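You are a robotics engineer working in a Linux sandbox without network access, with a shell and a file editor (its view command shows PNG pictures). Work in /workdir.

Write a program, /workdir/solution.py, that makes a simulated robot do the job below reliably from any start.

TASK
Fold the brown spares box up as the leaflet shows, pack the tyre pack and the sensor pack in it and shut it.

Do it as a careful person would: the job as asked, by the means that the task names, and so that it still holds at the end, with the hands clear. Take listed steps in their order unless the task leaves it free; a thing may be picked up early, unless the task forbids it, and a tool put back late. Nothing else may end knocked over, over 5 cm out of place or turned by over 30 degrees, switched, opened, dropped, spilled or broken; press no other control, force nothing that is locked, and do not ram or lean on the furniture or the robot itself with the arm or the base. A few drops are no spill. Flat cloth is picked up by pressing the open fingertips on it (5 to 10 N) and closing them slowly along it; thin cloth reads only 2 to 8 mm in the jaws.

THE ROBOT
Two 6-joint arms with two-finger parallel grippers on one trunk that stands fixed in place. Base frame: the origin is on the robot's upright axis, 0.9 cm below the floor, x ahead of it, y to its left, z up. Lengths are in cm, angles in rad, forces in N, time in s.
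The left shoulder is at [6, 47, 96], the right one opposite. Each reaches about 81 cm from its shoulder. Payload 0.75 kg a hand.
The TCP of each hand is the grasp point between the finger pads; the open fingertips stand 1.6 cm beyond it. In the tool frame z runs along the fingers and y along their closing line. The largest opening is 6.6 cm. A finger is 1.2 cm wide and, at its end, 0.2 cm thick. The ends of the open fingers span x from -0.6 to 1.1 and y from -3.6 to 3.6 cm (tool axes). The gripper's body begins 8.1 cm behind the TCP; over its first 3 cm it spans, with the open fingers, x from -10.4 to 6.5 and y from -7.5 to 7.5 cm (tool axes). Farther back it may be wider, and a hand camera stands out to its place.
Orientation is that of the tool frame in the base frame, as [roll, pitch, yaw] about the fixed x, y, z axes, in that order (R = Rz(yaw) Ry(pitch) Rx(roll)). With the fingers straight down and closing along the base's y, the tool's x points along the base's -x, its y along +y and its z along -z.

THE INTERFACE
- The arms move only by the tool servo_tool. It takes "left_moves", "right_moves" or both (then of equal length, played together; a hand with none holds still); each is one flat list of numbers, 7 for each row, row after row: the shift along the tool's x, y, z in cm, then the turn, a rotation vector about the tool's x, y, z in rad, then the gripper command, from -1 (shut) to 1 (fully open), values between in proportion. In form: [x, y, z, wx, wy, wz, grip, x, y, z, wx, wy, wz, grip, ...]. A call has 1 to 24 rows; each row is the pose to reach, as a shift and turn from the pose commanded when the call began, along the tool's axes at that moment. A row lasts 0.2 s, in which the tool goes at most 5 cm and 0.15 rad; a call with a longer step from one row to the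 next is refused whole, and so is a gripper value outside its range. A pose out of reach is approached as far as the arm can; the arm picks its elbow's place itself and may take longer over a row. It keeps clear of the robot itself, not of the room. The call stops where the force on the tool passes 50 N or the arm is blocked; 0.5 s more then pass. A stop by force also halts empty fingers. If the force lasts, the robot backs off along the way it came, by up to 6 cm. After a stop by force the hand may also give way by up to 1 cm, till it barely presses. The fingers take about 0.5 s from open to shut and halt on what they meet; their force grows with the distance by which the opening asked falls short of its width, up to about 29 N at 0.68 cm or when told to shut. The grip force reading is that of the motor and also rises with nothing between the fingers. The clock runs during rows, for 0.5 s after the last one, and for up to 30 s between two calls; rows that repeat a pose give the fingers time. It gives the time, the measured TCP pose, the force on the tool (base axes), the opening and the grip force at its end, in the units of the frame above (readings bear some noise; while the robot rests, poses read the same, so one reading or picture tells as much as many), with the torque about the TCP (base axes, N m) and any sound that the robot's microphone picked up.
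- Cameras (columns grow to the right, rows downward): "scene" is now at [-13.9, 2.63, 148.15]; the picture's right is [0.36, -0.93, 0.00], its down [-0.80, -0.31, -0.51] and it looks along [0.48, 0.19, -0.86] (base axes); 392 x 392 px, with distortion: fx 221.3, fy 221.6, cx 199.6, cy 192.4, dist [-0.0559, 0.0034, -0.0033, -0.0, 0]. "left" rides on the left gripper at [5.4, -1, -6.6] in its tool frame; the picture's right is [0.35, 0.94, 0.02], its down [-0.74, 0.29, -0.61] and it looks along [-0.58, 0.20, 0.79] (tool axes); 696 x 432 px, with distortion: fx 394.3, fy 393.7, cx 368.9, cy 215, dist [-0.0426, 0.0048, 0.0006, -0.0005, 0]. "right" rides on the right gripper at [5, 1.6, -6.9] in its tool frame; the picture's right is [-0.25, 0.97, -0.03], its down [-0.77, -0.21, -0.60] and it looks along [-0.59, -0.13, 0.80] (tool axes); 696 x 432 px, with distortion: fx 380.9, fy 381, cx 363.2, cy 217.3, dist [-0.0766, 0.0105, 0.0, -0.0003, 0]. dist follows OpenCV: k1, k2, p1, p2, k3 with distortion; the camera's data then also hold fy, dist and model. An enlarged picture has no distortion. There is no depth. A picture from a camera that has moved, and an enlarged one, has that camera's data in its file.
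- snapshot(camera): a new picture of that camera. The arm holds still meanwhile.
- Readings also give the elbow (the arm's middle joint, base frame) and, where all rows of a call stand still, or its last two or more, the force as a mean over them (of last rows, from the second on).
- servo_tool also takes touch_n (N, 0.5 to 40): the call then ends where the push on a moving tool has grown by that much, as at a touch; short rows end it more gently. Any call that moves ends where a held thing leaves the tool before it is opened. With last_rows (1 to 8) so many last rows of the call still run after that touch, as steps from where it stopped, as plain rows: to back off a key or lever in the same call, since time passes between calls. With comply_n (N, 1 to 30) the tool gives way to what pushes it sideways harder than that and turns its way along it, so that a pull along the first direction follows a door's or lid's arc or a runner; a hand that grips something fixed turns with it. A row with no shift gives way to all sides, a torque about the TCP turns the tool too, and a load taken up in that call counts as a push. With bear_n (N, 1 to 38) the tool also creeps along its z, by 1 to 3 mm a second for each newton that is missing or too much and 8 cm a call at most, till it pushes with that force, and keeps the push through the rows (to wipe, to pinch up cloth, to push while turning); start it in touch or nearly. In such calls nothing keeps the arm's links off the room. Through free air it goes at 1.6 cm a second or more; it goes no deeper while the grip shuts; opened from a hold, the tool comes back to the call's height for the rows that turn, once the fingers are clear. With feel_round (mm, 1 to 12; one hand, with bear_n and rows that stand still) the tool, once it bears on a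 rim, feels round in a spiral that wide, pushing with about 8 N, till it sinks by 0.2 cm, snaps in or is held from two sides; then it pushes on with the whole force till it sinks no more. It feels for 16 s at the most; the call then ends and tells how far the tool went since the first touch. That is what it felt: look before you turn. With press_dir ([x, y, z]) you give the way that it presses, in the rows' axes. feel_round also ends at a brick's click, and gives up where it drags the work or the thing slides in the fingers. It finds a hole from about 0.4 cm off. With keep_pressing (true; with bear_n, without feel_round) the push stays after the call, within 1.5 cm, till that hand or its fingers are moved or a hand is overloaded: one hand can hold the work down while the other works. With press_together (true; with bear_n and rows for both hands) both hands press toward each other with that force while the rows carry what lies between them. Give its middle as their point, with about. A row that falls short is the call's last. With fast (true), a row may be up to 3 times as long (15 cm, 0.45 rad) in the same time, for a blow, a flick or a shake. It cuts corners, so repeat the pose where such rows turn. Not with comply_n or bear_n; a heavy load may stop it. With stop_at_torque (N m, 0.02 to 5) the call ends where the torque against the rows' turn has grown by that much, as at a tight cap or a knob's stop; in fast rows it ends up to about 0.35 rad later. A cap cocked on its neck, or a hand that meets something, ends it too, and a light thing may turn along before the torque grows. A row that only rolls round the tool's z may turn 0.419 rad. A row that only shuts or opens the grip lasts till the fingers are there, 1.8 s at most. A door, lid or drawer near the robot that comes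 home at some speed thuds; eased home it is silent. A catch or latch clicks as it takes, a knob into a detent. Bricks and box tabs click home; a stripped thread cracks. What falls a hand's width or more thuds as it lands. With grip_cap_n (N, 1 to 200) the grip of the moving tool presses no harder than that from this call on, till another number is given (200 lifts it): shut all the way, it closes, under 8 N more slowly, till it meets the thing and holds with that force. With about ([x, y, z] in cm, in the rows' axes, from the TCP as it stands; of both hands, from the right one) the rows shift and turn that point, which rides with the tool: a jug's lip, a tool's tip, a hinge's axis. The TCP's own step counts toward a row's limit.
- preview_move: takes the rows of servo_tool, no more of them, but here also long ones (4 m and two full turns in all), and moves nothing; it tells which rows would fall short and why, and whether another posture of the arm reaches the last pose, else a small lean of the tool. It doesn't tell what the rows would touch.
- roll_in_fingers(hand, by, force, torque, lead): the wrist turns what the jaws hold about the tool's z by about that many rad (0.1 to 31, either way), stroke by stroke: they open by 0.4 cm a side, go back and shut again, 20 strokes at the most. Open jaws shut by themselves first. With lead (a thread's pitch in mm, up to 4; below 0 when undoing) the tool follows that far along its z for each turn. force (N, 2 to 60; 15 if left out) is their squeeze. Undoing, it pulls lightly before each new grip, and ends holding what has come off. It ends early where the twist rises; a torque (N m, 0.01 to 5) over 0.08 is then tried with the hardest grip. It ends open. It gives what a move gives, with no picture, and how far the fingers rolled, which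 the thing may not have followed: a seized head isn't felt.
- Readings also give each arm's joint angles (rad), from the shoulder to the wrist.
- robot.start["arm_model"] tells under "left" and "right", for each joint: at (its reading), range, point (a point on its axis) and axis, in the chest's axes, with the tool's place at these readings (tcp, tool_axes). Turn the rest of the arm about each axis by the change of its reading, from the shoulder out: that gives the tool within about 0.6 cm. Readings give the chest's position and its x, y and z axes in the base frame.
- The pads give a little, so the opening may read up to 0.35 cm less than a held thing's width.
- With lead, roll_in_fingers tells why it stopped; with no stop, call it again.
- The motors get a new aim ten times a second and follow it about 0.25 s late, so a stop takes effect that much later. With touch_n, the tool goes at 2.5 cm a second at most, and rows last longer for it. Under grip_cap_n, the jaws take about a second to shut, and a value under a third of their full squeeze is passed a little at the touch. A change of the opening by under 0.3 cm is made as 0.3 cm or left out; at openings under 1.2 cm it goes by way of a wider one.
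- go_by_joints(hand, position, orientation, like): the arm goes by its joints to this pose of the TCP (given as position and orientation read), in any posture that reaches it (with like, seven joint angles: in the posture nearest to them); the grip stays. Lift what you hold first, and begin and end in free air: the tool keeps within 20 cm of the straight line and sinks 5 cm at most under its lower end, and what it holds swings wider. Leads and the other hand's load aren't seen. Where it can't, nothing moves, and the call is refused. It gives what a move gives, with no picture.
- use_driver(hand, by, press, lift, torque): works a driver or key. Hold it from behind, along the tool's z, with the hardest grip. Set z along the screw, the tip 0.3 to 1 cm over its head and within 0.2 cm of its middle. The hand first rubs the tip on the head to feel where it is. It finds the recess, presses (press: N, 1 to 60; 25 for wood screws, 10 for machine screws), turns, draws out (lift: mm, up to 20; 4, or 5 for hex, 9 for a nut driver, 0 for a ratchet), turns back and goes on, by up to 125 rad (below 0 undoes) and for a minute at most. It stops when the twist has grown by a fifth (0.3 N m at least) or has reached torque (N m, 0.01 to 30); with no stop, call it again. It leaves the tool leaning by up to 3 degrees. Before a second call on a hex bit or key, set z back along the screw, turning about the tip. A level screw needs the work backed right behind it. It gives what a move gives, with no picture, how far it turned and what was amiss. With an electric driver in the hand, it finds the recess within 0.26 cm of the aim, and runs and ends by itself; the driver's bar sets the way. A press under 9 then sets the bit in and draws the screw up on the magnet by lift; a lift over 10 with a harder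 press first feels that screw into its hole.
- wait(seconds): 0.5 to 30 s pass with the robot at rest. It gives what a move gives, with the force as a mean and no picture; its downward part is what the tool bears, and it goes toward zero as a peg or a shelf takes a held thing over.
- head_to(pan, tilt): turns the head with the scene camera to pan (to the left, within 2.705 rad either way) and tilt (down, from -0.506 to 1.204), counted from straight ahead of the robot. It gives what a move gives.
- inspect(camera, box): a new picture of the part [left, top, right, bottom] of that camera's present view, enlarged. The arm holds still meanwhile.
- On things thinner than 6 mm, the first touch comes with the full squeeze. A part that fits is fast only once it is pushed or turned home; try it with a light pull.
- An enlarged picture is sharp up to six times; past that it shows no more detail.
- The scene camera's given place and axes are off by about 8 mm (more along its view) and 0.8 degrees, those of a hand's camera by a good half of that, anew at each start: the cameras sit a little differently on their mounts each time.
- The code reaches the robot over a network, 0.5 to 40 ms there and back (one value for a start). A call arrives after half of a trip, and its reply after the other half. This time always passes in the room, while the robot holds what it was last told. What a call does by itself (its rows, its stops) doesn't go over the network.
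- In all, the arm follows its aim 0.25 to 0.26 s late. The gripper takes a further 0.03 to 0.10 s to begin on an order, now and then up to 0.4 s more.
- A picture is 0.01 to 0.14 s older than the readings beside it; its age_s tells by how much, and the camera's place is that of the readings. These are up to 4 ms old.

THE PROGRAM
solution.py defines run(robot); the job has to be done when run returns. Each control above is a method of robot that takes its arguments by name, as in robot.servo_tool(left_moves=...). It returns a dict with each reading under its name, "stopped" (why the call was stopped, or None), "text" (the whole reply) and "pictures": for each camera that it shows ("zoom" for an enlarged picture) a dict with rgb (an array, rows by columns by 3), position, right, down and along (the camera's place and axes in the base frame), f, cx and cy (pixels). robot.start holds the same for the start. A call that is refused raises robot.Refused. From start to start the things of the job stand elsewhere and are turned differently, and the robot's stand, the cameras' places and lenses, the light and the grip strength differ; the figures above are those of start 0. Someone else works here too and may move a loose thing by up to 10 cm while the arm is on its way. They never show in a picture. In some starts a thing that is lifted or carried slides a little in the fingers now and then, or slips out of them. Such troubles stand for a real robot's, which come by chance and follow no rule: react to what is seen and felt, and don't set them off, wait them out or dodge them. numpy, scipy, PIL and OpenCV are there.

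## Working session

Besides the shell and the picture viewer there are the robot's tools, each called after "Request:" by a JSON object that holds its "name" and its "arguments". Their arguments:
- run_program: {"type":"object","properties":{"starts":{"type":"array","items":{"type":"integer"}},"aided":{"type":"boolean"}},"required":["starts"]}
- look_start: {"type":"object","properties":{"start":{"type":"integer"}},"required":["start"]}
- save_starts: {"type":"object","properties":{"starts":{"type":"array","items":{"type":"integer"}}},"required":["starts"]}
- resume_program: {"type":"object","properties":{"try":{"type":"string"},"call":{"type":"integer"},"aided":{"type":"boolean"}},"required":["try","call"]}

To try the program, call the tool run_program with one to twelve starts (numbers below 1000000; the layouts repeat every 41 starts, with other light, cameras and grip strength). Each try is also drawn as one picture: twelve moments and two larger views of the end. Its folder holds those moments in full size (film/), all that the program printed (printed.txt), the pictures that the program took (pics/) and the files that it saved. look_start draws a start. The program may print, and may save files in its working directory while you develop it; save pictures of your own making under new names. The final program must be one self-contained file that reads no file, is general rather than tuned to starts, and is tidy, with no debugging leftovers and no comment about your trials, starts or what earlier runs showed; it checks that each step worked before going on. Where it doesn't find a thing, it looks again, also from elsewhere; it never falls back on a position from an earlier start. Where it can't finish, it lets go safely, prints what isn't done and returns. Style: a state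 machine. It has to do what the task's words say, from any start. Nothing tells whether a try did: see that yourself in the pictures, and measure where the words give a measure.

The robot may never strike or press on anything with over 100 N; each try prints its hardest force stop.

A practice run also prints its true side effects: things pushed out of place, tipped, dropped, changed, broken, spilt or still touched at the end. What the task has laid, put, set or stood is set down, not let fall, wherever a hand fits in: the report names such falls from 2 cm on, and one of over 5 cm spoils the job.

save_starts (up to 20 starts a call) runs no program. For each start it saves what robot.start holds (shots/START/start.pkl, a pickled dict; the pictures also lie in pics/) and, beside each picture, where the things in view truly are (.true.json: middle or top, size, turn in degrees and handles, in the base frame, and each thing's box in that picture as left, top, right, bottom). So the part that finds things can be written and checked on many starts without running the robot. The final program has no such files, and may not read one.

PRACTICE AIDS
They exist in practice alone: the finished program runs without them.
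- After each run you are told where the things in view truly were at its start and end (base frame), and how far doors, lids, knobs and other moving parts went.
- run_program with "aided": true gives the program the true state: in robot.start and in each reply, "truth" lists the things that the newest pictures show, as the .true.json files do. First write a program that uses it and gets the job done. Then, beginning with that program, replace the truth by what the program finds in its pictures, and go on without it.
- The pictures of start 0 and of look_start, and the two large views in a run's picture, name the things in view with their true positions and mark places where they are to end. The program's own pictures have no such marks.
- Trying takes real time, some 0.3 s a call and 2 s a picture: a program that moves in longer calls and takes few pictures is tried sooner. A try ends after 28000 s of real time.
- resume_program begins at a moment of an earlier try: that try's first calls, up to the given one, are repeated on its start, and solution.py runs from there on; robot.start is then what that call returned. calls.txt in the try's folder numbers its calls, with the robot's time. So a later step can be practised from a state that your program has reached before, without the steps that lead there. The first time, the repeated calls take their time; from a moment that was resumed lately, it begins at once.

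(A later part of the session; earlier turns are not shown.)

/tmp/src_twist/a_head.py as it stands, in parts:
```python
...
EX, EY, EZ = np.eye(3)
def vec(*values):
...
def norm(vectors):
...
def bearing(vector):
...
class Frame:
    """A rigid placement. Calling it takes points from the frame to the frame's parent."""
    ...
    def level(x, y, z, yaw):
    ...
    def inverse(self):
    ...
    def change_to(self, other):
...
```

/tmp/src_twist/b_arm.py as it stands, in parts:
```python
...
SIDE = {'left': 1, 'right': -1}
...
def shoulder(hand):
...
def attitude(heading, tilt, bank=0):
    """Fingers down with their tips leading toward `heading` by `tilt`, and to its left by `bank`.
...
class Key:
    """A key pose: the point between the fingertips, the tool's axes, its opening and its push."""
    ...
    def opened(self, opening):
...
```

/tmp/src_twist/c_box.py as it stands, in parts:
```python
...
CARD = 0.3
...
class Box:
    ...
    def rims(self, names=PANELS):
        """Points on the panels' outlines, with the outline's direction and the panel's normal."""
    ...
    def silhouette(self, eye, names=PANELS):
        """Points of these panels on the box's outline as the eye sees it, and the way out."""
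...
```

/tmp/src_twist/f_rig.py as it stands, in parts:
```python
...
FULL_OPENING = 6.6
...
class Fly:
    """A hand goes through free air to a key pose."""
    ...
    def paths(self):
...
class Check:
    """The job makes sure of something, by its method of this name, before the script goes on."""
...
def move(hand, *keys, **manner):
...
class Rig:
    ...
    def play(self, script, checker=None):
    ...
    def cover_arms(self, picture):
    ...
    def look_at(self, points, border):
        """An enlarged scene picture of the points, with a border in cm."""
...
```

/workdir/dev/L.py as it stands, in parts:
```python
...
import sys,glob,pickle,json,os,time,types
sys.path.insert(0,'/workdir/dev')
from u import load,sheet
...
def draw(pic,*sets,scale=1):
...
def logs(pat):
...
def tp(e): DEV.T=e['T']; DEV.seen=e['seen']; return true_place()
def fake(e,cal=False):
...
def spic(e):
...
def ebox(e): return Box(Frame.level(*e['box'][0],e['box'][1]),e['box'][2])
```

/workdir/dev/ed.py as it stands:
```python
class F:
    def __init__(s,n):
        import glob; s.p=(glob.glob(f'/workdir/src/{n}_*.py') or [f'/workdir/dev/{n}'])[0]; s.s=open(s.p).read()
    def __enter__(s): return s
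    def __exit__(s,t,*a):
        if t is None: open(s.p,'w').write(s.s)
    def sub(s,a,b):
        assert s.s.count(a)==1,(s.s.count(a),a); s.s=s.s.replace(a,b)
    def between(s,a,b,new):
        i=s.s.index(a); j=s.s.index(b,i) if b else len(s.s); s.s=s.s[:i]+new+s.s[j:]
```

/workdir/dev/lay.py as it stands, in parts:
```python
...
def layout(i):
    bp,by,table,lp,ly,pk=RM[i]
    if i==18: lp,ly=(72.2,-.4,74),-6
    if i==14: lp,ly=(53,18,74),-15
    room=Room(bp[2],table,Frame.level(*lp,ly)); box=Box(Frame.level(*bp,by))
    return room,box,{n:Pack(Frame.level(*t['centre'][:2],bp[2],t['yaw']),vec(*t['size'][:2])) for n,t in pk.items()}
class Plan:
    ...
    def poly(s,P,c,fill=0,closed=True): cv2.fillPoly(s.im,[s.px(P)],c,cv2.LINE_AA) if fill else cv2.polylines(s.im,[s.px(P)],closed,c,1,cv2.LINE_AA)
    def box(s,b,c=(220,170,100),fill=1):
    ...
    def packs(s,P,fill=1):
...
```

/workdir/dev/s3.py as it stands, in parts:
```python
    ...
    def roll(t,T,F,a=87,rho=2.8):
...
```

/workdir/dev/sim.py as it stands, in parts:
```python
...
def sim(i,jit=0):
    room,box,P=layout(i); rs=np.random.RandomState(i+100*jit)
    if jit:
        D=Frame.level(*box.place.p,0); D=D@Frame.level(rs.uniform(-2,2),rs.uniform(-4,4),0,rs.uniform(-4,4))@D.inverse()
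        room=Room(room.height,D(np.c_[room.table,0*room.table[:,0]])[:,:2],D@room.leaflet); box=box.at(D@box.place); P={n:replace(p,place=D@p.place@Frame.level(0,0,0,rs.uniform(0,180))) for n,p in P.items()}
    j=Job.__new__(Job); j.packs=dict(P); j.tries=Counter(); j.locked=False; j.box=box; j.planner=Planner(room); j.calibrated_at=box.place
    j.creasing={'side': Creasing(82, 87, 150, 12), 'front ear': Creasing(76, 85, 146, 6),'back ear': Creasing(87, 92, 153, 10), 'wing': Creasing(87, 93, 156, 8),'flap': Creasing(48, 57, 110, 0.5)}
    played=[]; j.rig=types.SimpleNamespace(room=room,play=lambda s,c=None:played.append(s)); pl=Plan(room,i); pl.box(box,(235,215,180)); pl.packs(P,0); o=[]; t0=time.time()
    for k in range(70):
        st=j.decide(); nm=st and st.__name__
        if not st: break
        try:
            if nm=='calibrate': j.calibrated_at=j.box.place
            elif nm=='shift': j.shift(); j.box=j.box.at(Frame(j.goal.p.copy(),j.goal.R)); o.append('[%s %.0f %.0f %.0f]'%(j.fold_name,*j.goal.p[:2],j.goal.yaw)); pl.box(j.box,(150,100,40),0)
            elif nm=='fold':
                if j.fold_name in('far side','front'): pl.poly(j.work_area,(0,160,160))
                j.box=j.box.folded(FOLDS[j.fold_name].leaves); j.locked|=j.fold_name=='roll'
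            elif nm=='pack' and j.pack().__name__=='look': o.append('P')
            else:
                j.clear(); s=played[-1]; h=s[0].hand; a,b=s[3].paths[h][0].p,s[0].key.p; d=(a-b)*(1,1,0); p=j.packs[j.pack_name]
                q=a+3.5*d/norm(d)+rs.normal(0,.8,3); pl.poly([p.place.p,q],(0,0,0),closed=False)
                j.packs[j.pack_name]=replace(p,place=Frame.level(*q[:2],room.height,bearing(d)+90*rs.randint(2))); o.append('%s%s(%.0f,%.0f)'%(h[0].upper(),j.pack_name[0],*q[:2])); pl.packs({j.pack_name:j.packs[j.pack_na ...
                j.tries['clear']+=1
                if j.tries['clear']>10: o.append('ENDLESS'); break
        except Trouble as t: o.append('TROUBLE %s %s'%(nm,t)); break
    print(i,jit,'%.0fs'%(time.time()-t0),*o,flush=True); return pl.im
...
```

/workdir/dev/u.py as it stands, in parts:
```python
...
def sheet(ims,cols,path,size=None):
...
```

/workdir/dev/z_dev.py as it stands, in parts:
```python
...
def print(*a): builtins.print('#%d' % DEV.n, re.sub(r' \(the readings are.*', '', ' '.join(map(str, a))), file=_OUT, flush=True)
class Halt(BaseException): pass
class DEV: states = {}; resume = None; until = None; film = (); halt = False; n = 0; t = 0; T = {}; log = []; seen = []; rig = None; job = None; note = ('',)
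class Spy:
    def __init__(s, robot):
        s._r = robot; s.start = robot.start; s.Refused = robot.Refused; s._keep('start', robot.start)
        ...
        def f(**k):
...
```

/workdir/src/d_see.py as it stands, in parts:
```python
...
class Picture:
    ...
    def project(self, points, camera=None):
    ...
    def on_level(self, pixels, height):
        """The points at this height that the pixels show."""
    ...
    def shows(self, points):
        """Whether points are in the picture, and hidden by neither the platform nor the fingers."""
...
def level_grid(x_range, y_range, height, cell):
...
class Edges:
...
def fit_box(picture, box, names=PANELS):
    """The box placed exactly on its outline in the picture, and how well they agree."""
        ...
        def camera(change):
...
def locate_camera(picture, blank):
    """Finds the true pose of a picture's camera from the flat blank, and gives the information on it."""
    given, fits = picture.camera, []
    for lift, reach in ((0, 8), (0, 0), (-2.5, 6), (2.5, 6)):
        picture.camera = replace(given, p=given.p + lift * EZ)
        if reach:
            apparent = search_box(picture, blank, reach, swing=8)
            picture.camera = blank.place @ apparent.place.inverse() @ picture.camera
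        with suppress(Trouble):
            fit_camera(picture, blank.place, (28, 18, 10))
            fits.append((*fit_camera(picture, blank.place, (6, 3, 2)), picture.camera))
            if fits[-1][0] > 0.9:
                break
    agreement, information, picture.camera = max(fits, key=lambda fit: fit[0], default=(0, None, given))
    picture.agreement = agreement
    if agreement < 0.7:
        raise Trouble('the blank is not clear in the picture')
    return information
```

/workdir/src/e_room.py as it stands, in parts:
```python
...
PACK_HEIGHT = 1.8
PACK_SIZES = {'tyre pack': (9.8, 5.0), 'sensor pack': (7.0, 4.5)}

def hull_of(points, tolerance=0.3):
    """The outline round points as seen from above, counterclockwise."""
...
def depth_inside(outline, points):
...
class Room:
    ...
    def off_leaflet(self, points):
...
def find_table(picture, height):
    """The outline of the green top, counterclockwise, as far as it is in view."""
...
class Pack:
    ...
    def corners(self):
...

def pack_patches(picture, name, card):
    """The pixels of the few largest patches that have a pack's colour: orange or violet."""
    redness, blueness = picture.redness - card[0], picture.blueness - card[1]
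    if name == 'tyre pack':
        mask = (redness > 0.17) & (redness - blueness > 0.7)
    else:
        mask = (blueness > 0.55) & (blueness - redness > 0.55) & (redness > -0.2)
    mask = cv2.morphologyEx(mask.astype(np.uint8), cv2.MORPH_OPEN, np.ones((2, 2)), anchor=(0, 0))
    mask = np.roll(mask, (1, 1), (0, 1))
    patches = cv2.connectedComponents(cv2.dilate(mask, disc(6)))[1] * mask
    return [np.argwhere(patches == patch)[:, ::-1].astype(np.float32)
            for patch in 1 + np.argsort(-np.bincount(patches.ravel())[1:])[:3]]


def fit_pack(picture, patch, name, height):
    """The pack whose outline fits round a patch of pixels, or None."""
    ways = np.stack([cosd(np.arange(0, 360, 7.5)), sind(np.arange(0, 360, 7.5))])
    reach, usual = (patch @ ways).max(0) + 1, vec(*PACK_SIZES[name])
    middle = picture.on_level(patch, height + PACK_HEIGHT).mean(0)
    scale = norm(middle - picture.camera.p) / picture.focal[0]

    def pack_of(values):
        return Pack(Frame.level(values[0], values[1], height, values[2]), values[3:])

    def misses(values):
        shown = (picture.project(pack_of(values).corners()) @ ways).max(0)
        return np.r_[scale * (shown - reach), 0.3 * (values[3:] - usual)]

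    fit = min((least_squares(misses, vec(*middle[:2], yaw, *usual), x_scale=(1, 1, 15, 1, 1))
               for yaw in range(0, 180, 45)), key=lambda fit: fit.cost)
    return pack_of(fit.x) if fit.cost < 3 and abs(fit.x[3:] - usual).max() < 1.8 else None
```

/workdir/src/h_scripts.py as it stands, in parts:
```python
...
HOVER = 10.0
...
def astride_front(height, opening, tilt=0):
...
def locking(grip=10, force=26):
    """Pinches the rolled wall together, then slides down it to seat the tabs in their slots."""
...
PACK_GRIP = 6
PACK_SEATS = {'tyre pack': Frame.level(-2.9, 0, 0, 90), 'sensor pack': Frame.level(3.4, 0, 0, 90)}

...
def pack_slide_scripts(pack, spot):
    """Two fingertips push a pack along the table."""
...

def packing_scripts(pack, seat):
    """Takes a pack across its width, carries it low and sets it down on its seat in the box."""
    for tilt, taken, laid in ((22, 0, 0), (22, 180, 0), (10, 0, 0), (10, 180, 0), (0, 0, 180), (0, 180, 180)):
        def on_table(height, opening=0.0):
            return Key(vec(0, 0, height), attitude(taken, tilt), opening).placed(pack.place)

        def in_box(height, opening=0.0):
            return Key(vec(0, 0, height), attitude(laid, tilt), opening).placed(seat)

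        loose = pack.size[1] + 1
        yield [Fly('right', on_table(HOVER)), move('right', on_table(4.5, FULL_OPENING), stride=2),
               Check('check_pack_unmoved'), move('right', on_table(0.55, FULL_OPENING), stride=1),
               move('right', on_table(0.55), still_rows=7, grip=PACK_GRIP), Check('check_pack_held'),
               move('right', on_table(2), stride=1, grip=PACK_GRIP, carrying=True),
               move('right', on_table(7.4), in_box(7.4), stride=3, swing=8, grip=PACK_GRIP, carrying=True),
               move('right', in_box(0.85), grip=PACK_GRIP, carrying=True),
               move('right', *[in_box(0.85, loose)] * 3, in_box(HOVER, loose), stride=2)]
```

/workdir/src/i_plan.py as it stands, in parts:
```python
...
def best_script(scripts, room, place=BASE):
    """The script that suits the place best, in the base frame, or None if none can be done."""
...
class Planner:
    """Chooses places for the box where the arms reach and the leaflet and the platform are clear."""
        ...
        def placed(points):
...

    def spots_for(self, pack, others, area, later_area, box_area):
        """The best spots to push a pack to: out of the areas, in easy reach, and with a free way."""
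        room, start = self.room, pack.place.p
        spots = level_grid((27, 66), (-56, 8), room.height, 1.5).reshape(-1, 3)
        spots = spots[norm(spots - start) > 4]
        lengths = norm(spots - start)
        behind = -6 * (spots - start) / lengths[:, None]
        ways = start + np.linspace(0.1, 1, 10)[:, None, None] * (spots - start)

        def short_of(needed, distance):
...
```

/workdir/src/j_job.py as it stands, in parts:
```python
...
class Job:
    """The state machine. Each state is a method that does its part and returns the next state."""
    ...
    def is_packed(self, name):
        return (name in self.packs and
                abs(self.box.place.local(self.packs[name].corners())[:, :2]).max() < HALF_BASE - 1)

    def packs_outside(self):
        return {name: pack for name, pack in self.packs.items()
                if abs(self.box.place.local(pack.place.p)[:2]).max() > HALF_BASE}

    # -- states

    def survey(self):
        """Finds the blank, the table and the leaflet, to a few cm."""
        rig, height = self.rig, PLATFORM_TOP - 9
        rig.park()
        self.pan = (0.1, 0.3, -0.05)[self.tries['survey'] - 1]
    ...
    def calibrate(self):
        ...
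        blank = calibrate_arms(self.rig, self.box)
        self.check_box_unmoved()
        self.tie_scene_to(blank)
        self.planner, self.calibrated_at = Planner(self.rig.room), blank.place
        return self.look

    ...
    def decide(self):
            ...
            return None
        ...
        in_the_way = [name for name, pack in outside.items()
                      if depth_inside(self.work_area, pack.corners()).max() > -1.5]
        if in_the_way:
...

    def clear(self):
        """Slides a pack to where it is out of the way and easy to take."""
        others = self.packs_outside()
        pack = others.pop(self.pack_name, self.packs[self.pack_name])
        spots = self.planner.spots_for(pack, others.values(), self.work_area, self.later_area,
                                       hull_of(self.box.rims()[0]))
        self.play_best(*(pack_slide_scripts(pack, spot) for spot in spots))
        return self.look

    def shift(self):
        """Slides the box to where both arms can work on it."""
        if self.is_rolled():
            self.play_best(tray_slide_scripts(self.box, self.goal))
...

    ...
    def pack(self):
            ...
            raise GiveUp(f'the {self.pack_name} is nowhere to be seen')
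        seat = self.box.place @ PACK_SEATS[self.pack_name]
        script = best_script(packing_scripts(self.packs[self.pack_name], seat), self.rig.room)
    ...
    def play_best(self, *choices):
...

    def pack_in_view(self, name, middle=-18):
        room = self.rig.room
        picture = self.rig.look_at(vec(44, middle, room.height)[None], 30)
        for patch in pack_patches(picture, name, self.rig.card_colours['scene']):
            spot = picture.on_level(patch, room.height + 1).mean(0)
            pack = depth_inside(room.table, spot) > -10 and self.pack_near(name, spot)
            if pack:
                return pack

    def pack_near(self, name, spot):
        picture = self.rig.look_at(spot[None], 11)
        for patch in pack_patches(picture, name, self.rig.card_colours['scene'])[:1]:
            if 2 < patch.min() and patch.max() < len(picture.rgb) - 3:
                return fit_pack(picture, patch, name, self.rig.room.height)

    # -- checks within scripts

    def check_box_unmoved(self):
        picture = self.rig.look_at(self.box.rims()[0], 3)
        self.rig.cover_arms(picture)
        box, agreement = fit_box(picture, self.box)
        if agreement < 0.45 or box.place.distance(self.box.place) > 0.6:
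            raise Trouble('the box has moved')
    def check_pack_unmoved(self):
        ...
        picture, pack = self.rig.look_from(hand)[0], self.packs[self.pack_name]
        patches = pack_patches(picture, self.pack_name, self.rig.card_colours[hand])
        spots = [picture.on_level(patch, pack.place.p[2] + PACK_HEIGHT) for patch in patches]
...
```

```bash
cd /workdir; cat > /tmp/e.py <<'E'
import sys; sys.path.insert(0,'/workdir/dev')
from ed import F
with F('d') as f:
    f.sub("    picture.agreement = agreement\n    if agreement < 0.7:","    if agreement < 0.75:")
with F('e') as f:
    f.between("def pack_patches(","    mask = cv2.morphologyEx",'''def pack_patches(picture, name, card, strength):
    """The pixels of the few largest patches that have a pack's colour, orange or violet, this strongly."""
    redness, blueness = picture.redness - card[0], picture.blueness - card[1]
    if name == 'tyre pack':
        mask = np.minimum(redness - blueness, 5 * redness) > strength
    else:
        mask = np.minimum(blueness, blueness + redness) > 0.3 + strength / 3
''')
    f.sub('''PACK_SIZES = {''','''COLOUR_STRENGTHS = (0.7, 0.45, 0.28)
PACK_SIZES = {''')
    f.sub('''"""The pack whose outline fits round a patch of pixels, or None."""''','''"""The misfit of the pack whose outline fits best round a patch of pixels, and that pack."""''')
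    f.sub('''    middle = picture.on_level(patch''','''    cut_short = ~picture.shows(picture.on_level(patch[(patch @ ways).argmax(0)], height + 1))
    middle = picture.on_level(patch''')
    f.between("        shown = (picture.project(pack_of","\n    fit = min(",'''        beyond = (picture.project(pack_of(values).corners()) @ ways).max(0) - reach
        return np.r_[scale * np.where(cut_short, np.minimum(beyond, 0), beyond), 0.4 * (values[3:] - usual)]
''')
    f.between("    return pack_of(fit.x) if",None,"    return fit.cost + 10 * (abs(fit.x[3:] - usual).max() > 1.8 or cut_short.mean() > 0.7), pack_of(fit.x)\n\n\n")
with F('j') as f:
    f.between("    def pack_in_view(","    # -- checks",'''    def pack_in_view(self, name, middle=-18):
        room, tried = self.rig.room, []
        picture = self.rig.look_at(vec(44, middle, room.height)[None], 30)
        for strength in COLOUR_STRENGTHS:
            for patch in pack_patches(picture, name, self.rig.card_colours['scene'], strength):
                spot = picture.on_level(patch, room.height + 1).mean(0)
                if depth_inside(room.table, spot) > -10 and all(norm(spot - other) > 3 for other in tried):
                    tried.append(spot)
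                    pack = self.pack_near(name, spot)
                    if pack:
                        return pack

    def pack_near(self, name, spot):
        picture, room = self.rig.look_at(spot[None], 11), self.rig.room
        fits = [fit_pack(picture, patch, name, room.height) for strength in COLOUR_STRENGTHS
                for patch in pack_patches(picture, name, self.rig.card_colours['scene'], strength)[:1]]
        misfit, pack = min(fits, key=lambda fit: fit[0], default=(np.inf, None))
        return pack if misfit < 3 and room.off_leaflet(pack.place.p) > 0 else None

''')
    f.sub("self.rig.card_colours[hand])","self.rig.card_colours[hand], COLOUR_STRENGTHS[1])")
E
python3 /tmp/e.py; cat > dev/pk.py <<'E'
import sys; sys.path.insert(0,'/workdir/dev')
from L import *
for name,Lg in logs(sys.argv[1]):
  done=[]
  for e in [e for e in Lg if e['note'][0]=='see_packs' and e['cam']=='zoom']:
    p=spic(e); b=ebox(e); off=b.place@tp(e).inverse()
    if p.focal[0]<900: continue
    for n in PACK_SIZES:
      if n not in e['seen']: continue
      t=e['T'][n]; c=off(t['centre'])
      if norm(p.project(c)-196)>70 or any(norm(c-d)<1 for d in done): continue
      done.append(c); cc=e['cc']['scene']; cc=max(cc[0],.12),min(cc[1],-.22)
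      F=[fit_pack(p,q,n,b.place.p[2]) for s in COLOUR_STRENGTHS for q in pack_patches(p,n,cc,s)[:1]]
      if not F: print(name,n,'none'); continue
      m,k=min(F,key=lambda f:f[0]); d=(k.place.p-c)[:2]; a=(k.place.yaw-t['yaw']-off.yaw+90)%180-90; s=k.size-t['size'][:2]
      if norm(d)>.22 or abs(a)>2 or m>.5 or abs(s).max()>.4: print(name[-10:],e['n'],n[0],np.round([f[0] for f in F],1),d.round(1),round(a),s.round(1))
  print(name[-10:],len(done),end='; ')
E
python3 dev/pk.py '08[02]'; python3 dev/pk.py 079
```

```text
080_start0 99 t [0.1 0.  0. ] [0.2 0.2] 0 [-0.1 -0.1]
080_start0 3; 080_start2 83 s [0.1 0.1 0. ] [-0.2  0.1] 0 [-0.1 -0.1]
080_start2 85 t [0.1 0.1 0.1] [-0.3  0. ] 0 [-0.  -0.2]
080_start2 217 t [0.1 0.1 0.1] [-0.2 -0.1] 0 [-0.  -0.3]
080_start2 234 s [0.1 0.  0. ] [-0.1 -0.2] 0 [-0.1 -0.1]
080_start2 6; 080_start3 0; 080_start4 4; 080_start5 150 s [0.1 0.1 0.1] [-0.1 -0.3] 0 [-0.1 -0.2]
080_start5 9; 080_start6 83 s [0. 0. 0.] [-0.2  0.1] 0 [-0.  -0.1]
080_start6 85 t [0. 0. 0.] [-0.2  0.1] 0 [-0.1 -0.2]
080_start6 107 s [0. 0. 0.] [-0.2  0.1] 0 [-0.  -0.1]
080_start6 296 s [0. 0. 0.] [0.8 0.1] 1 [-0.  -0.2]
080_start6 7; 82_start41 2; 82_start43 82 t [0.1 0.1 0.1] [-0.3  0.1] 0 [-0.  -0.2]
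82_start43 84 s [0.1 0.1 0.1] [-0.2  0.1] 0 [-0.1 -0.1]
82_start43 2; 82_start46 2; 82_start48 2; 82_start49 2; 82_start51 0; 82_start52 85 s [0. 0. 0.] [-0.1  0.2] 0 [-0.2 -0. ]
82_start52 2; 82_start53 2; 82_start55 81 t [0. 0. 0.] [-0.3 -0.1] -1 [-0.1 -0.1]
82_start55 83 s [0.1 0.  0. ] [-0.3  0.2] 0 [-0.2 -0.1]
82_start55 2; 82_start56 2; 82_start57 81 t [11.9 11.8  0. ] [-0.6  0.1] -1 [ 0.7 -0. ]
82_start57 2; 82_start60 85 s [0. 0. 0.] [-0.2  0.1] -1 [-0.2 -0.1]
82_start60 2; 079_start1 678 t [0.1 0.1 0.5] [ 0.5 -0.2] 0 [ 0.  -0.6]
079_start1 6; 
```

```bash
cd /workdir; cat > /tmp/e.py <<'E'
import sys; sys.path.insert(0,'/workdir/dev')
from ed import F
with F('h') as f:
    f.sub("{'tyre pack': Frame.level(-2.9, 0, 0, 90), 'sensor pack': Frame.level(3.4, 0, 0, 90)}","{'tyre pack': Frame.level(-2.9, 0, CARD, 90), 'sensor pack': Frame.level(3.4, 0, CARD, 90)}\nOVER_CARD, OVER_WALLS = 0.7, 6.8")
    f.between("def packing_scripts(",None,'''def carrying_scripts(pack, seat, lift):
    """Takes a pack across its width, carries it this high and sets it down on a seat."""
    for laid, tilt, taken in itertools.product((0, 180), (22, 10, 0, 35), (0, 180)):
        def start(height, opening=0.0):
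            return Key(vec(0, 0, 0.55 + height), attitude(taken, tilt), opening).placed(pack.place)

        def end(height, opening=0.0):
            return Key(vec(0, 0, 0.55 + height), attitude(laid, tilt), opening).placed(seat)

        loose, holding = pack.size[1] + 1.1, dict(grip=PACK_GRIP, carrying=True)
        yield [Fly('right', start(HOVER)), move('right', start(4, FULL_OPENING), stride=2),
               Check('check_pack_unmoved'), move('right', start(0, FULL_OPENING), stride=1),
               move('right', start(0), still_rows=7, grip=PACK_GRIP), Check('check_pack_held'),
               move('right', start(min(lift, 1.5)), stride=1, **holding),
               move('right', start(lift), end(lift), stride=3, swing=8, **holding),
               move('right', end(0), **holding),
               move('right', *[end(0, loose)] * 3, end(HOVER, loose), stride=2)]


''')
with F('i') as f:
    f.sub("def spots_for(self, pack, others, area, later_area, box_area):","def spots_for(self, pack, others, area, later_area, box_area):")
    f.between('''        """The best spots to push''',None,'''        """The best spots to carry a pack to and to push it to: out of the areas, and in easy reach."""
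        room, start = self.room, pack.place.p
        spots = level_grid((28.5, 66), (-56, 8), room.height, 1.5).reshape(-1, 3)
        spots = spots[norm(spots - start) > 2]
        lengths = norm(spots - start)
        behind = -6 * (spots - start) / lengths[:, None]
        ways = start + np.linspace(0.1, 1, 10)[:, None, None] * (spots - start)

        def short_of(needed, distance):
            return np.maximum(needed - distance, 0)

        def reach(hand, points):
            return norm((points - shoulder(hand))[..., :2])

        cost = (0.1 * lengths
                + 3 * short_of(2.5 + pack.size[0] / 2, -depth_inside(area, spots))
                + 0.6 * short_of(3 + pack.size[0] / 2, -depth_inside(later_area, spots))
                + 5 * short_of(5, depth_inside(room.table, spots))
                + 5 * short_of(min(8, room.off_leaflet(start)), room.off_leaflet(ways).min(0))
                + 0.5 * short_of(4, -depth_inside(box_area, ways).max(0))
                + 0.3 * short_of(reach('right', spots), 48) + 2 * short_of(reach('right', spots), 63))
        stretch = np.min([np.maximum(reach(hand, start + behind), reach(hand, spots + behind))
                          for hand in SIDE], 0)
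        pushing = (10 * short_of(stretch, 70) + 10 * short_of(4, room.off_leaflet(start + behind))
                   + 5 * short_of(5, lengths) + 5 * short_of(7, depth_inside(room.table, spots)))
        for other in others:
            cost += (2 * short_of(10, norm(spots - other.place.p))
                     + 0.7 * short_of(8, norm(ways - other.place.p).min(0)))
            pushing += 5 * short_of(3, -depth_inside(hull_of(other.corners()), start + behind))
        return spots[np.argsort(cost)[:15:3]], spots[np.argsort(cost + pushing)[:120:4]]


''')
with F('j') as f:
    f.between("    def clear(self):","    def shift(self):",'''    def clear(self):
        """Brings a pack to where it is out of the way and easy to take; pushes it, if it can't be taken."""
        pack = self.packs[self.pack_name]
        others = [other for other in self.packs_outside().values() if other is not pack]
        carried, pushed = self.planner.spots_for(pack, others, self.work_area, self.later_area,
                                                 hull_of(self.box.rims()[0]))
        seats = [Frame.level(*spot, bearing(spot - shoulder('right'))) for spot in carried]
        self.play_best(*(carrying_scripts(pack, seat, OVER_CARD) for seat in seats if self.is_free(pack)),
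                       *(pack_slide_scripts(pack, spot) for spot in pushed))
        return self.look

''')
    f.between("        seat = self.box.place @ PACK","        return self.look",'''        pack, seat = self.packs[self.pack_name], self.box.place @ PACK_SEATS[self.pack_name]
        script = self.is_free(pack) and best_script(carrying_scripts(pack, seat, OVER_WALLS), self.rig.room)
        if not script:
            return self.clear
        self.rig.play(script, self)
        self.packs[self.pack_name] = replace(pack, place=seat)
''')
    f.sub("    # -- states",'''    def is_free(self, pack):
        """Whether the open fingers have room on both sides of a pack."""
        fingers, card = pack.place(np.outer((-0.5, 0.5), FULL_OPENING * EY)), self.box.rims()[0]
        raised = card[card[:, 2] > self.rig.room.height + CARD]
        return ((norm((raised[:, None] - fingers)[..., :2]) > 2.5).all()
                and all(depth_inside(hull_of(other.corners()), fingers).max() < -1.2
                        for other in self.packs.values() if other is not pack))

    # -- states''')
    f.sub("    def pack_near(self, name, spot):","    def pack_near(self, name, spot, centred=False):")
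    f.sub("        return pack if misfit < 3 and room.off_leaflet(pack.place.p) > 0 else None\n",'''        if misfit < 3 and room.off_leaflet(pack.place.p) > 0:
            return pack if centred or norm(pack.place.p - spot) < 4 else self.pack_near(name, pack.place.p, True)
''')
with F('sim.py') as f:
    f.between("                j.clear();","                j.tries['clear']",'''                j.clear(); s=played[-1]; h=s[0].hand; p=j.packs[j.pack_name]
                if len(s)>6: k=s[-2].paths[h][0]; q=k.p; yaw=bearing(k.R[:,0]); h='c'
                else: a,b=s[3].paths[h][0].p,s[0].key.p; d=(a-b)*(1,1,0); q=a+3.5*d/norm(d)+rs.normal(0,.8,3); yaw=bearing(d)+90*rs.randint(2)
                pl.poly([p.place.p,q],(0,0,0),closed=False)
                j.packs[j.pack_name]=replace(p,place=Frame.level(*q[:2],room.height,yaw)); o.append('%s%s(%.0f,%.0f)'%(h[0].upper(),j.pack_name[0],*q[:2])); pl.packs({j.pack_name:j.packs[j.pack_name]})
''')
    f.sub("pl.box(j.box,(150,100,40),0)","pl.poly(hull_of(j.box.rims()[0]),(150,100,40))")
with F('lay.py') as f: f.sub("    if i==14: lp,ly=(53,18,74),-15\n","")
E
python3 /tmp/e.py; OMP_NUM_THREADS=1 python3 dev/sim.py 'range(20)' | grep -v 'The box is'
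```

```text
1 0 3s Cs(30,-35) Ct(39,-41) [lid 42 -10 0] P P
0 0 3s Ct(62,-23) Ls(60,-6) Cs(62,-12) [lid 41 -8 -6] Cs(63,-14) P P
3 0 3s Ct(30,-36) [lid 42 -10 0] P P
2 0 4s Ct(60,-24) Cs(58,-14) [lid 36 -16 12] Ct(63,-23) Cs(60,-12) [near side lift 40 -12 6] Cs(62,-14) [near side 41 -8 12] [near wing 35 -16 -12] [far wing 39 -14 12] P P
4 0 3s Cs(30,-34) Ct(52,-38) [lid 42 -10 6] P P
5 0 3s Cs(63,-22) Rt(63,-11) [lid 42 -10 0] Ct(64,-14) P P
6 0 3s Ct(58,-32) Cs(60,-22) [lid 39 -14 6] [near side 40 -8 6] P P
7 0 3s Ct(62,-35) Cs(30,-38) [lid 41 -16 18] [near side lift 42 -12 6] [far wing 40 -12 12] P P
8 0 4s Ct(33,-30) Cs(44,-26) [lid 34 0 -6] [near side lift 41 12 -6] Cs(46,-32) [front 39 -8 -6] Ct(28,-35) [lid 38 0 -12] P P
9 0 3s Cs(57,-34) Ct(64,-26) [lid 41 -12 6] P P
11 0 3s Ct(30,-34) Ct(28,-35) Cs(54,-35) [lid 42 -10 6] P P
10 0 3s Ct(57,-34) [lid 36 -16 12] Cs(58,-23) Cs(62,-24) [near side lift 40 -12 6] [far wing 39 -12 12] P P
12 0 3s Ct(52,-32) Cs(58,-23) [lid 40 -8 -6] P P
13 0 3s Ct(52,-40) Cs(30,-36) [lid 41 -12 6] P P
15 0 3s Ct(36,-38) Cs(54,-35) [lid 42 -10 6] P P
14 0 4s Cs(30,-36) Rt(60,-12) [lid 32 -8 0] Cs(30,-41) [near side lift 39 -16 6] [far side 39 -12 12] [near wing 34 -6 -12] [far wing 40 -10 12] Rt(52,-37) P P
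16 0 3s Ct(30,-38) Cs(52,-38) [lid 41 -12 6] P P
17 0 3s Ct(51,-38) Cs(30,-35) [lid 42 -10 0] P P
18 0 3s Ct(33,-38) Cs(44,-40) [lid 42 -10 0] P P
19 0 3s Cs(33,-41) Ct(57,-40) [lid 41 -16 18] [near side lift 42 -12 6] [far wing 40 -12 12] P P
```

View /tmp/a.png

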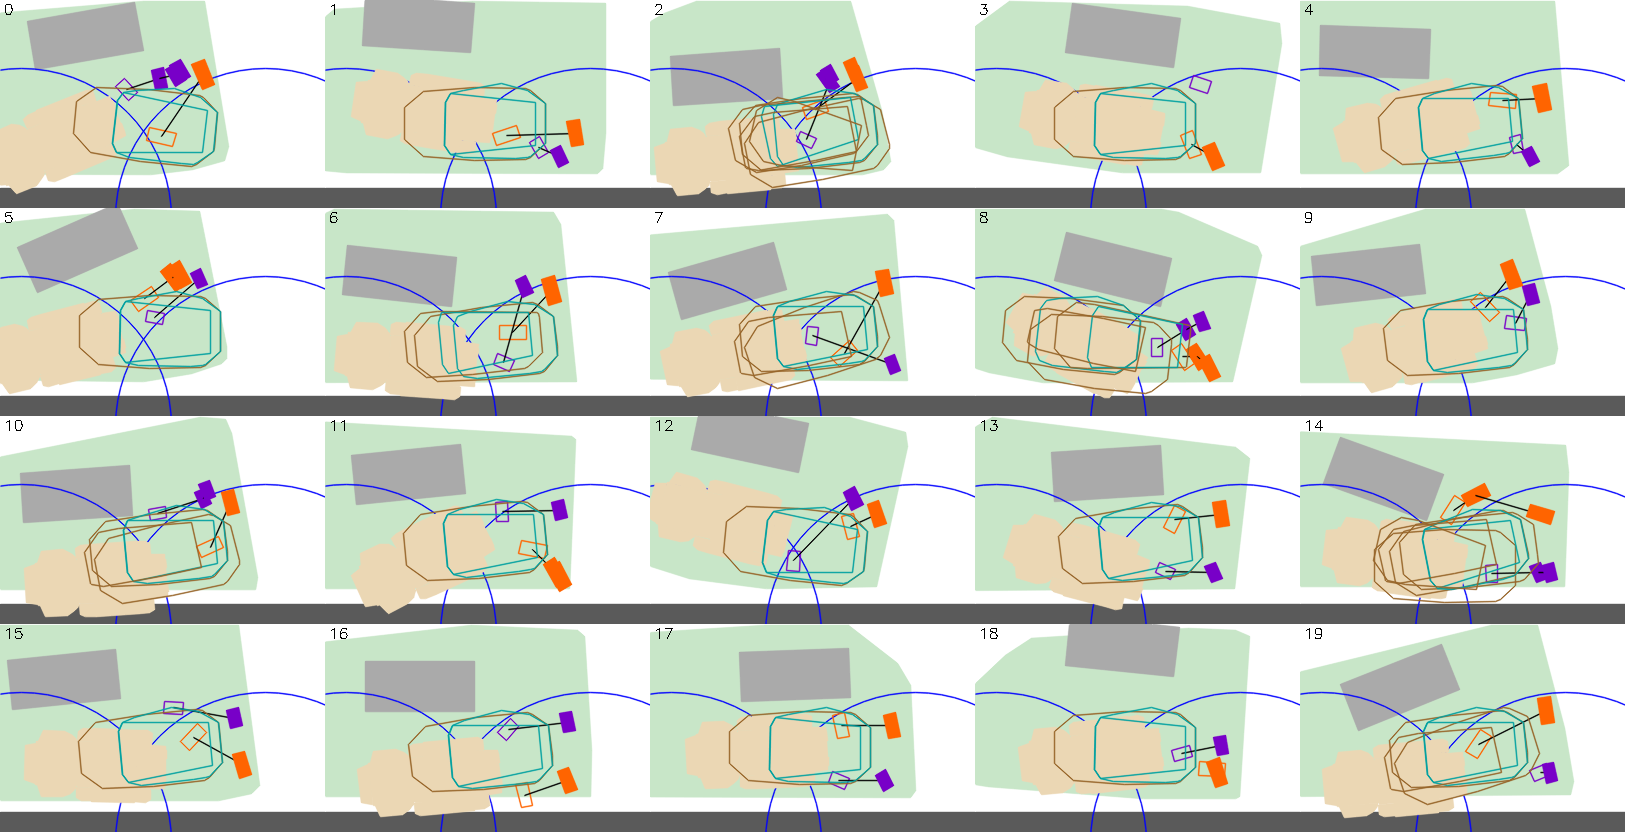

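```bash
cd /workdir; sed -i 's/pack.corners()).max() > -1.5\]/pack.corners()).max() > -1]/' src/j_job.py; cat > /tmp/q.py <<'E'
import sys; sys.path.insert(0,'/workdir/dev')
from L import *
ims=[]
for name,Lg in logs('082'):
  E=[e for e in Lg if e['cam']=='scene' and e['box']]
  if not E: continue
  e=E[-1]; p=spic(e); h=ebox(Lg[-1]).place.p[2]; T=np.c_[find_table(p,h),[h]*len(find_table(p,h))]
  im=draw(p,np.concatenate([np.linspace(a,b,12) for a,b in zip(T,np.roll(T,1,0))]))[90:290,120:]; ims.append(im)
for name,Lg in logs('080_start4'):
  e=[e for e in Lg if e['note'][0]=='check_box_unmoved'][-1]; p=spic(e); b=ebox(e); fake(e,True).cover_arms(p); b2,a=fit_box(p,b); print(a,b.place.change_to(b2.place))
  ims.append(cv2.resize(draw(p,b.silhouette(p.camera.p)[0],b2.silhouette(p.camera.p)[0])[50:338],(272,200),interpolation=cv2.INTER_AREA))
sheet([cv2.resize(i,None,fx=1.3,fy=1.3) for i in ims],4,'/tmp/a.png')
E
python3 /tmp/q.py
```

```text
0.7620817843866171 [-0.49  0.05  0.    0.    0.    0.36]
```

View /tmp/a.png

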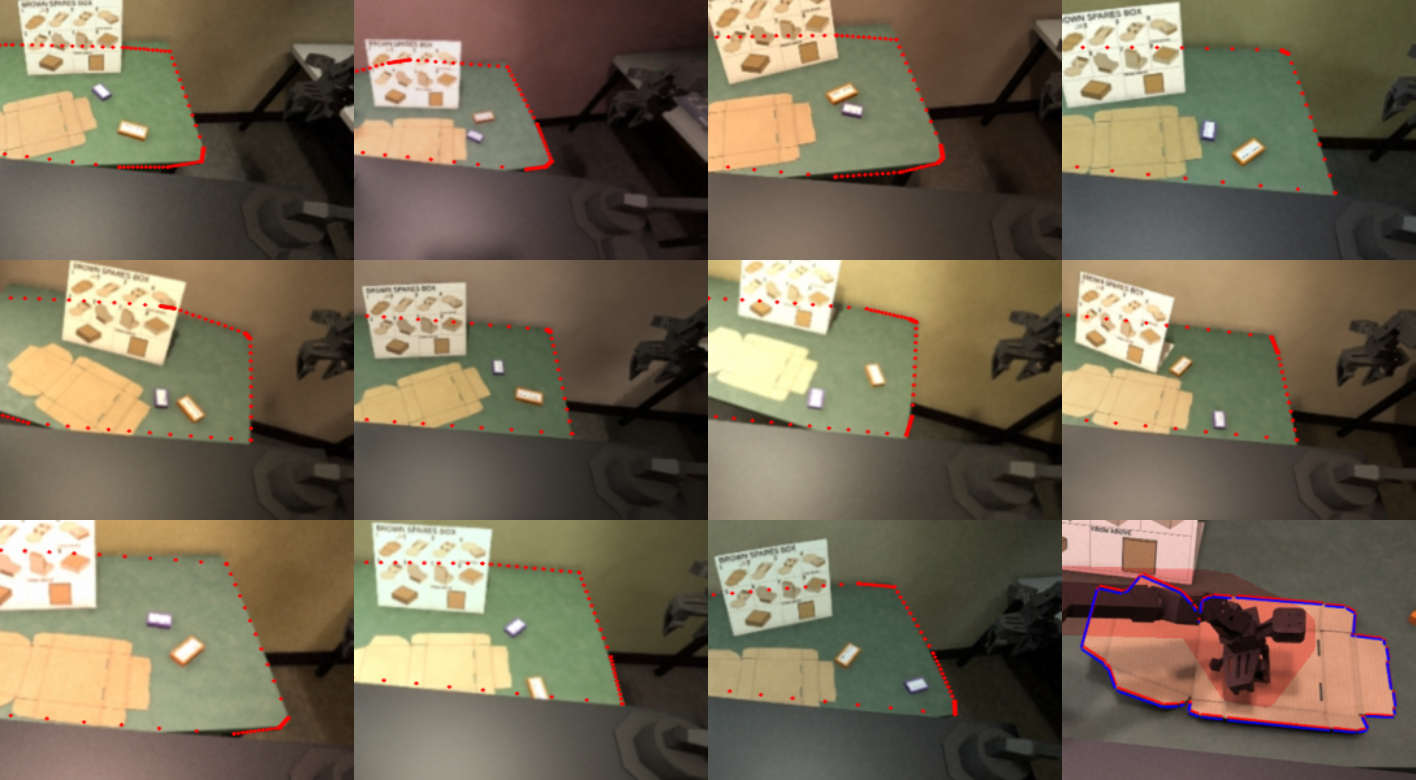

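```bash
cd /workdir; sed -i 's/box.place.distance(self.box.place) > 0.6/box.place.distance(self.box.place) > 1.1/' src/j_job.py; grep -n -B3 -A6 '> roll' runs/080_start5/out.txt | cut -c1-150; grep -n -B1 -A5 '> roll' runs/080_start6/out.txt | cut -c1-150; dev/rs 080_start5 437 "DEV.halt=True; DEV.film=['roll']; DEV.only='right'; DEV.view=[[-9,-21,0],[9,-2,8]]; DEV.until=lambda s:s.tries['roll']>0" x2.py; echo "
Job.packs_outside=lambda s:{}
Planner.place_for=lambda s,n,b:b.place" >> solution.py
```

```text
23-#383 nF=86 > far front ear
24-#399 nB=90 fF=84 > front wall lift
25-#419 FW=21 at 41.0 -11.9 2 > front
26:#437 FW=31 WT=57 > roll
27:#473 nS=88 fS=87 FW=52 WT=54 IW=61 > roll
28-#508 nF=90 fF=90 FW=90 WT=76 IW=102 LID=26 > lock
29-#516   MSG ['heard: click, click']
30-#523 WT=81 IW=98 > near wing
31-#540 nW=97 LID=11 at 40.9 -12.1 1 > far wing
32-#557 nB=84 fW=96 LID=5 at 41.5 -11.8 4 > near back ear
33-#562 fold: the box has moved
28-#430 > front
29:#448 FW=33 WT=57 > roll
30:#485 nS=90 fS=86 nB=89 FW=52 WT=53 IW=62 > roll
31-#513 fold: stopped in row 6 (left hand): the force on the tool passed its limit at 50 N
32-#514     fS=88 nB=81 nF=89 fF=89 FW=87 WT=66 IW=81 moved[ 0.1 -0.8 -0.3] l d[-0.4 -0.2  0.4] F[ 1 -1  2] r d[ 0.1  0.1 -0. ] F[-2 -3  3]
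33-#514 sim 806 real 729 cpu 39
/workdir/runs/080_start5
```

Request:
{"name": "resume_program", "arguments": {"try": "080_start5", "call": 437, "aided": true}}

```text
start 5: the program ran to its end; ended at 756 s after 62 calls; force stops 0; side effects: none; picture: runs/083_start5/film.png
truly, at the start (base frame, cm): brown spares box middle [38.3, 27.9, 74.4], turned 14.0 degrees; tyre pack middle [55.2, -0.5, 75.1], turned -55.0 degrees; brown spares box inside top [38.2, 28.1, 74.6], turned 14.0 degrees; sensor pack middle [48.1, -4.3, 75.1], turned 80.0 degrees; brown spares box back wall middle [35.5, 38.9, 74.4], turned to -0.0 degrees (shut 90.0, open 0.0); brown spares box right back ear middle [46.5, 41.6, 74.4], turned to 0.0 degrees (shut 90.0, open 0.0); brown spares box right side middle [49.2, 30.6, 74.4], turned to -0.0 degrees (shut 90.0, open 0.0); brown spares box lid middle [32.9, 49.4, 74.4], turned to 0.0 degrees (shut 90.0, open 0.0); brown spares box right lid wing middle [42.8, 52.2, 74.4], turned to 0.0 degrees (shut 90.0, open 0.0); brown spares box left back ear middle [24.6, 36.1, 74.4], turned to 0.0 degrees (shut 90.0, open 0.0); brown spares box left side middle [27.3, 25.2, 74.4], turned to -0.0 degrees (shut 90.0, open 0.0); brown spares box inner wall middle [42.4, 11.2, 74.4], turned to -0.0 degrees (shut 90.0, open 0.0); brown spares box left lid wing middle [22.9, 47.3, 74.4], turned to 0.0 degrees (shut 90.0, open 0.0); brown spares box left front ear middle [30.0, 14.3, 74.4], turned to -0.0 degrees (shut 90.0, open 0.0); brown spares box front wall middle [41.0, 16.9, 74.4], turned to -0.0 degrees (shut 90.0, open 0.0); brown spares box wall top middle [41.7, 14.0, 74.4], turned to -0.0 degrees (shut 90.0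, open 0.0)
truly, at the end (base frame, cm): brown spares box middle [41.2, -12.0, 74.4], turned 1.0 degrees; tyre pack middle [63.3, -24.9, 75.1], turned -60.0 degrees; brown spares box inside top [41.2, -11.8, 74.6], turned 1.0 degrees; sensor pack middle [62.0, -7.4, 75.1], turned 102.0 degrees; brown spares box wall top middle [41.4, -23.9, 78.9], turned to 54.0 degrees (shut 90.0, open 0.0); brown spares box inner wall middle [41.4, -21.2, 79.8], turned to 61.7 degrees (shut 90.0, open 0.0); brown spares box lid flap middle [40.6, 18.7, 82.3], turned to 1.2 degrees (shut 90.0, open 0.0); brown spares box front wall middle [41.4, -22.3, 76.5], turned to 51.3 degrees (shut 90.0, open 0.0); brown spares box right front ear middle [47.3, -20.5, 77.2], turned to 84.7 degrees (shut 90.0, open 0.0); brown spares box left side middle [32.4, -12.2, 77.1], turned to 87.6 degrees (shut 90.0, open 0.0)
truly, parts that move: brown spares box back wall turns from 90 (shut) to 0 (open) degrees: -0 at the start, -1.2 to 8.6 on the way, -0 at the end; brown spares box right back ear turns from 90 (shut) to 0 (open) degrees: 0 at the start, -22.4 to 150.2 on the way, 89.4 at the end; brown spares box right side turns from 90 (shut) to 0 (open) degrees: -0 at the start, -0 to 144.3 on the way, 86.7 at the end; brown spares box lid turns from 90 (shut) to 0 (open) degrees: 0 at the start, 0 to 69.2 on the way, 25.1 at the end; brown spares box right lid wing turns from 90 (shut) to 0 (open) degrees: 0 at the start, 0 to 28.2 on the way, 13.1 at the end; brown spares box left back ear turns from 90 (shut) to 0 (open) degrees: 0 at the start, -27.5 to 153.9 on the way, 89.5 at the end; brown spares box left side turns from 90 (shut) to 0 (open) degrees: -0 at the start, -0 to 146.1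 on the way, 87.6 at the end; brown spares box inner wall turns from 90 (shut) to 0 (open) degrees: -0 at the start, -0 to 111.6 on the way, 61.7 at the end
```

```bash
cd /workdir; dev/o; dev/f $(ls runs | tail -1) 5 300 0:15
```

```text
== 083_start5
#442 nS=81 fS=80 nB=90 fB=89 nF=86 fF=84 FW=31 WT=57 nW=15 fW=14 LID=25 at 40.8 -12.0 1 > roll
#449     r d[ 0.1  0.  -0.1] F[-7 -2  5]
#451     r d[-0.1  0.3  0.2] F[-7 -2  5]
#453     FW=71 r d[ 0.  -0.   0.2] F[-7 -6  6]
#455     nF=90 fF=90 FW=84 WT=60 r d[-0.2  0.6  0.5] F[-2 -2 -6]
#457     fS=82 nF=97 fF=97 FW=88 WT=62 r d[-0.   0.3  0.4] F[-4 -6 -5]
#459     nF=99 fF=99 r d[-0.1  0.3  0.2] F[ 0 -2 -6]
#461     nS=86 fS=86 nF=103 fF=103 FW=91 WT=72 IW=13 r d[-0.1  0.3  0.6] F[-7 -6  4]
#463     nF=90 fF=90 FW=88 WT=58 IW=2 r d[-0.2  0.2 -0. ] F[-8 -5  6]
#465     nF=93 fF=93 WT=66 r d[-0.1  0.4  0.1] F[-1 -3 -6]
#467     nS=87 fS=87 nF=96 fF=96 FW=91 WT=76 IW=4 r d[-0.1  0.4  0.1] F[-1 -2 -5]
#469     nS=89 fS=89 WT=88 IW=6 r d[-0.1  0.3  0.1] F[-2 -3 -2]
#471     nF=93 fF=93 WT=98 IW=11 r d[-0.1  0.4  0.1] F[-8 -6  6]
#473     IW=29 r d[-0.1  0.4  0.1] F[-8 -5  6]
#475     IW=51 r d[-0.2  0.4 -0. ] F[-6 -4  5]
#477     nF=90 fF=90 FW=89 IW=62 r d[-0.1  0.4  0.1] F[10  9  0]
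#479     WT=75 IW=96 r d[-0.2  0.3  0.2] F[ 3  4 -2]
#481     WT=70 IW=110 r d[-0.1  0.   0.3] F[ 5  7 -1]
#483     WT=68 IW=112 r d[-0.   0.   0.3] F[5 6 0]
#485     WT=73 IW=92 r d[-0.2  0.3 -0.1] F[ 2  4 -7]
#487     IW=97 r d[-0.1  0.1 -0. ] F[2 3 0]
#489     WT=70 IW=106 r d[-0.8  0.2 -1.4] F[ 7 10 13]
#491     IW=109 r d[-0.1 -0.1 -0.2] F[ 0  1 -5]
#499 nS=88 fS=87 FW=51 WT=54 IW=62 > roll
#499 sim 756 real 82 cpu 7
15
```

View /tmp/a.png

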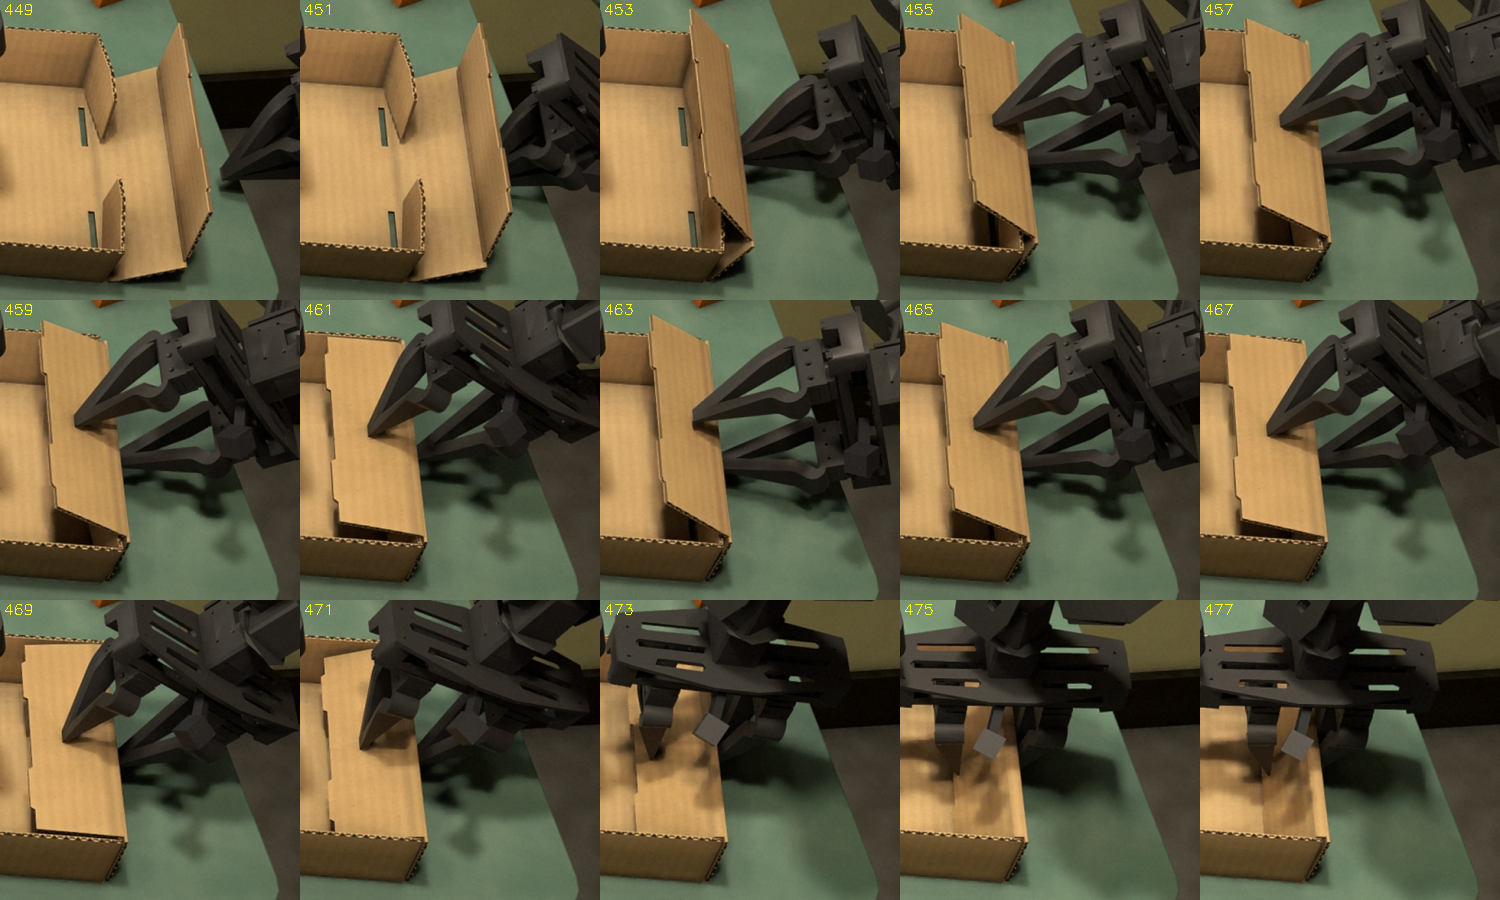

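```bash
cd /workdir; cat > /tmp/e.py <<'E'
import sys; sys.path.insert(0,'/workdir/dev')
from ed import F
with F('h') as f:
    f.between("def locking(","def lock_scripts",'''def locking(force=26):
    """Pinches the rolled wall together, then slides down it to seat the tabs in their slots.

    The pads have to drag the inner wall and yet slip on the outer one, so the grip is varied.
    """
    high, down = astride_front(2.8, 0), (0, 0, -force)
    steps = [move('right', astride_front(1.2, 0), still_rows=4), move('right', astride_front(1.2, 1.6))]
    for grip in (10, 17, 28):
        steps += [move('right', high.opened(1.6)), move('right', high, still_rows=6, grip=grip),
                  move('right', high.pushing(*down), astride_front(1.5, 0).pushing(*down), stride=0.3,
                       still_rows=5, grip=grip),
                  move('right', astride_front(1.5, 1.6).pushing(*down), astride_front(1.2, 1.6))]
    return [*steps, move('right', high.opened(3), astride_front(HOVER, 3), stride=2)]


''')
E
python3 /tmp/e.py; cat > dev/x4.py <<'E'

Job.packs_outside=lambda s:{}
Planner.place_for=lambda s,n,b:b.place
E
dev/rs 080_start5 437 "DEV.halt=True; DEV.film=['roll']; DEV.only='right'; DEV.below=3.2; DEV.view=[[-9,-14,0],[9,-2,6]]; DEV.until=lambda s:s.tries['roll']>0" x2.py x4.py
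```

```text
/workdir/runs/080_start5
```

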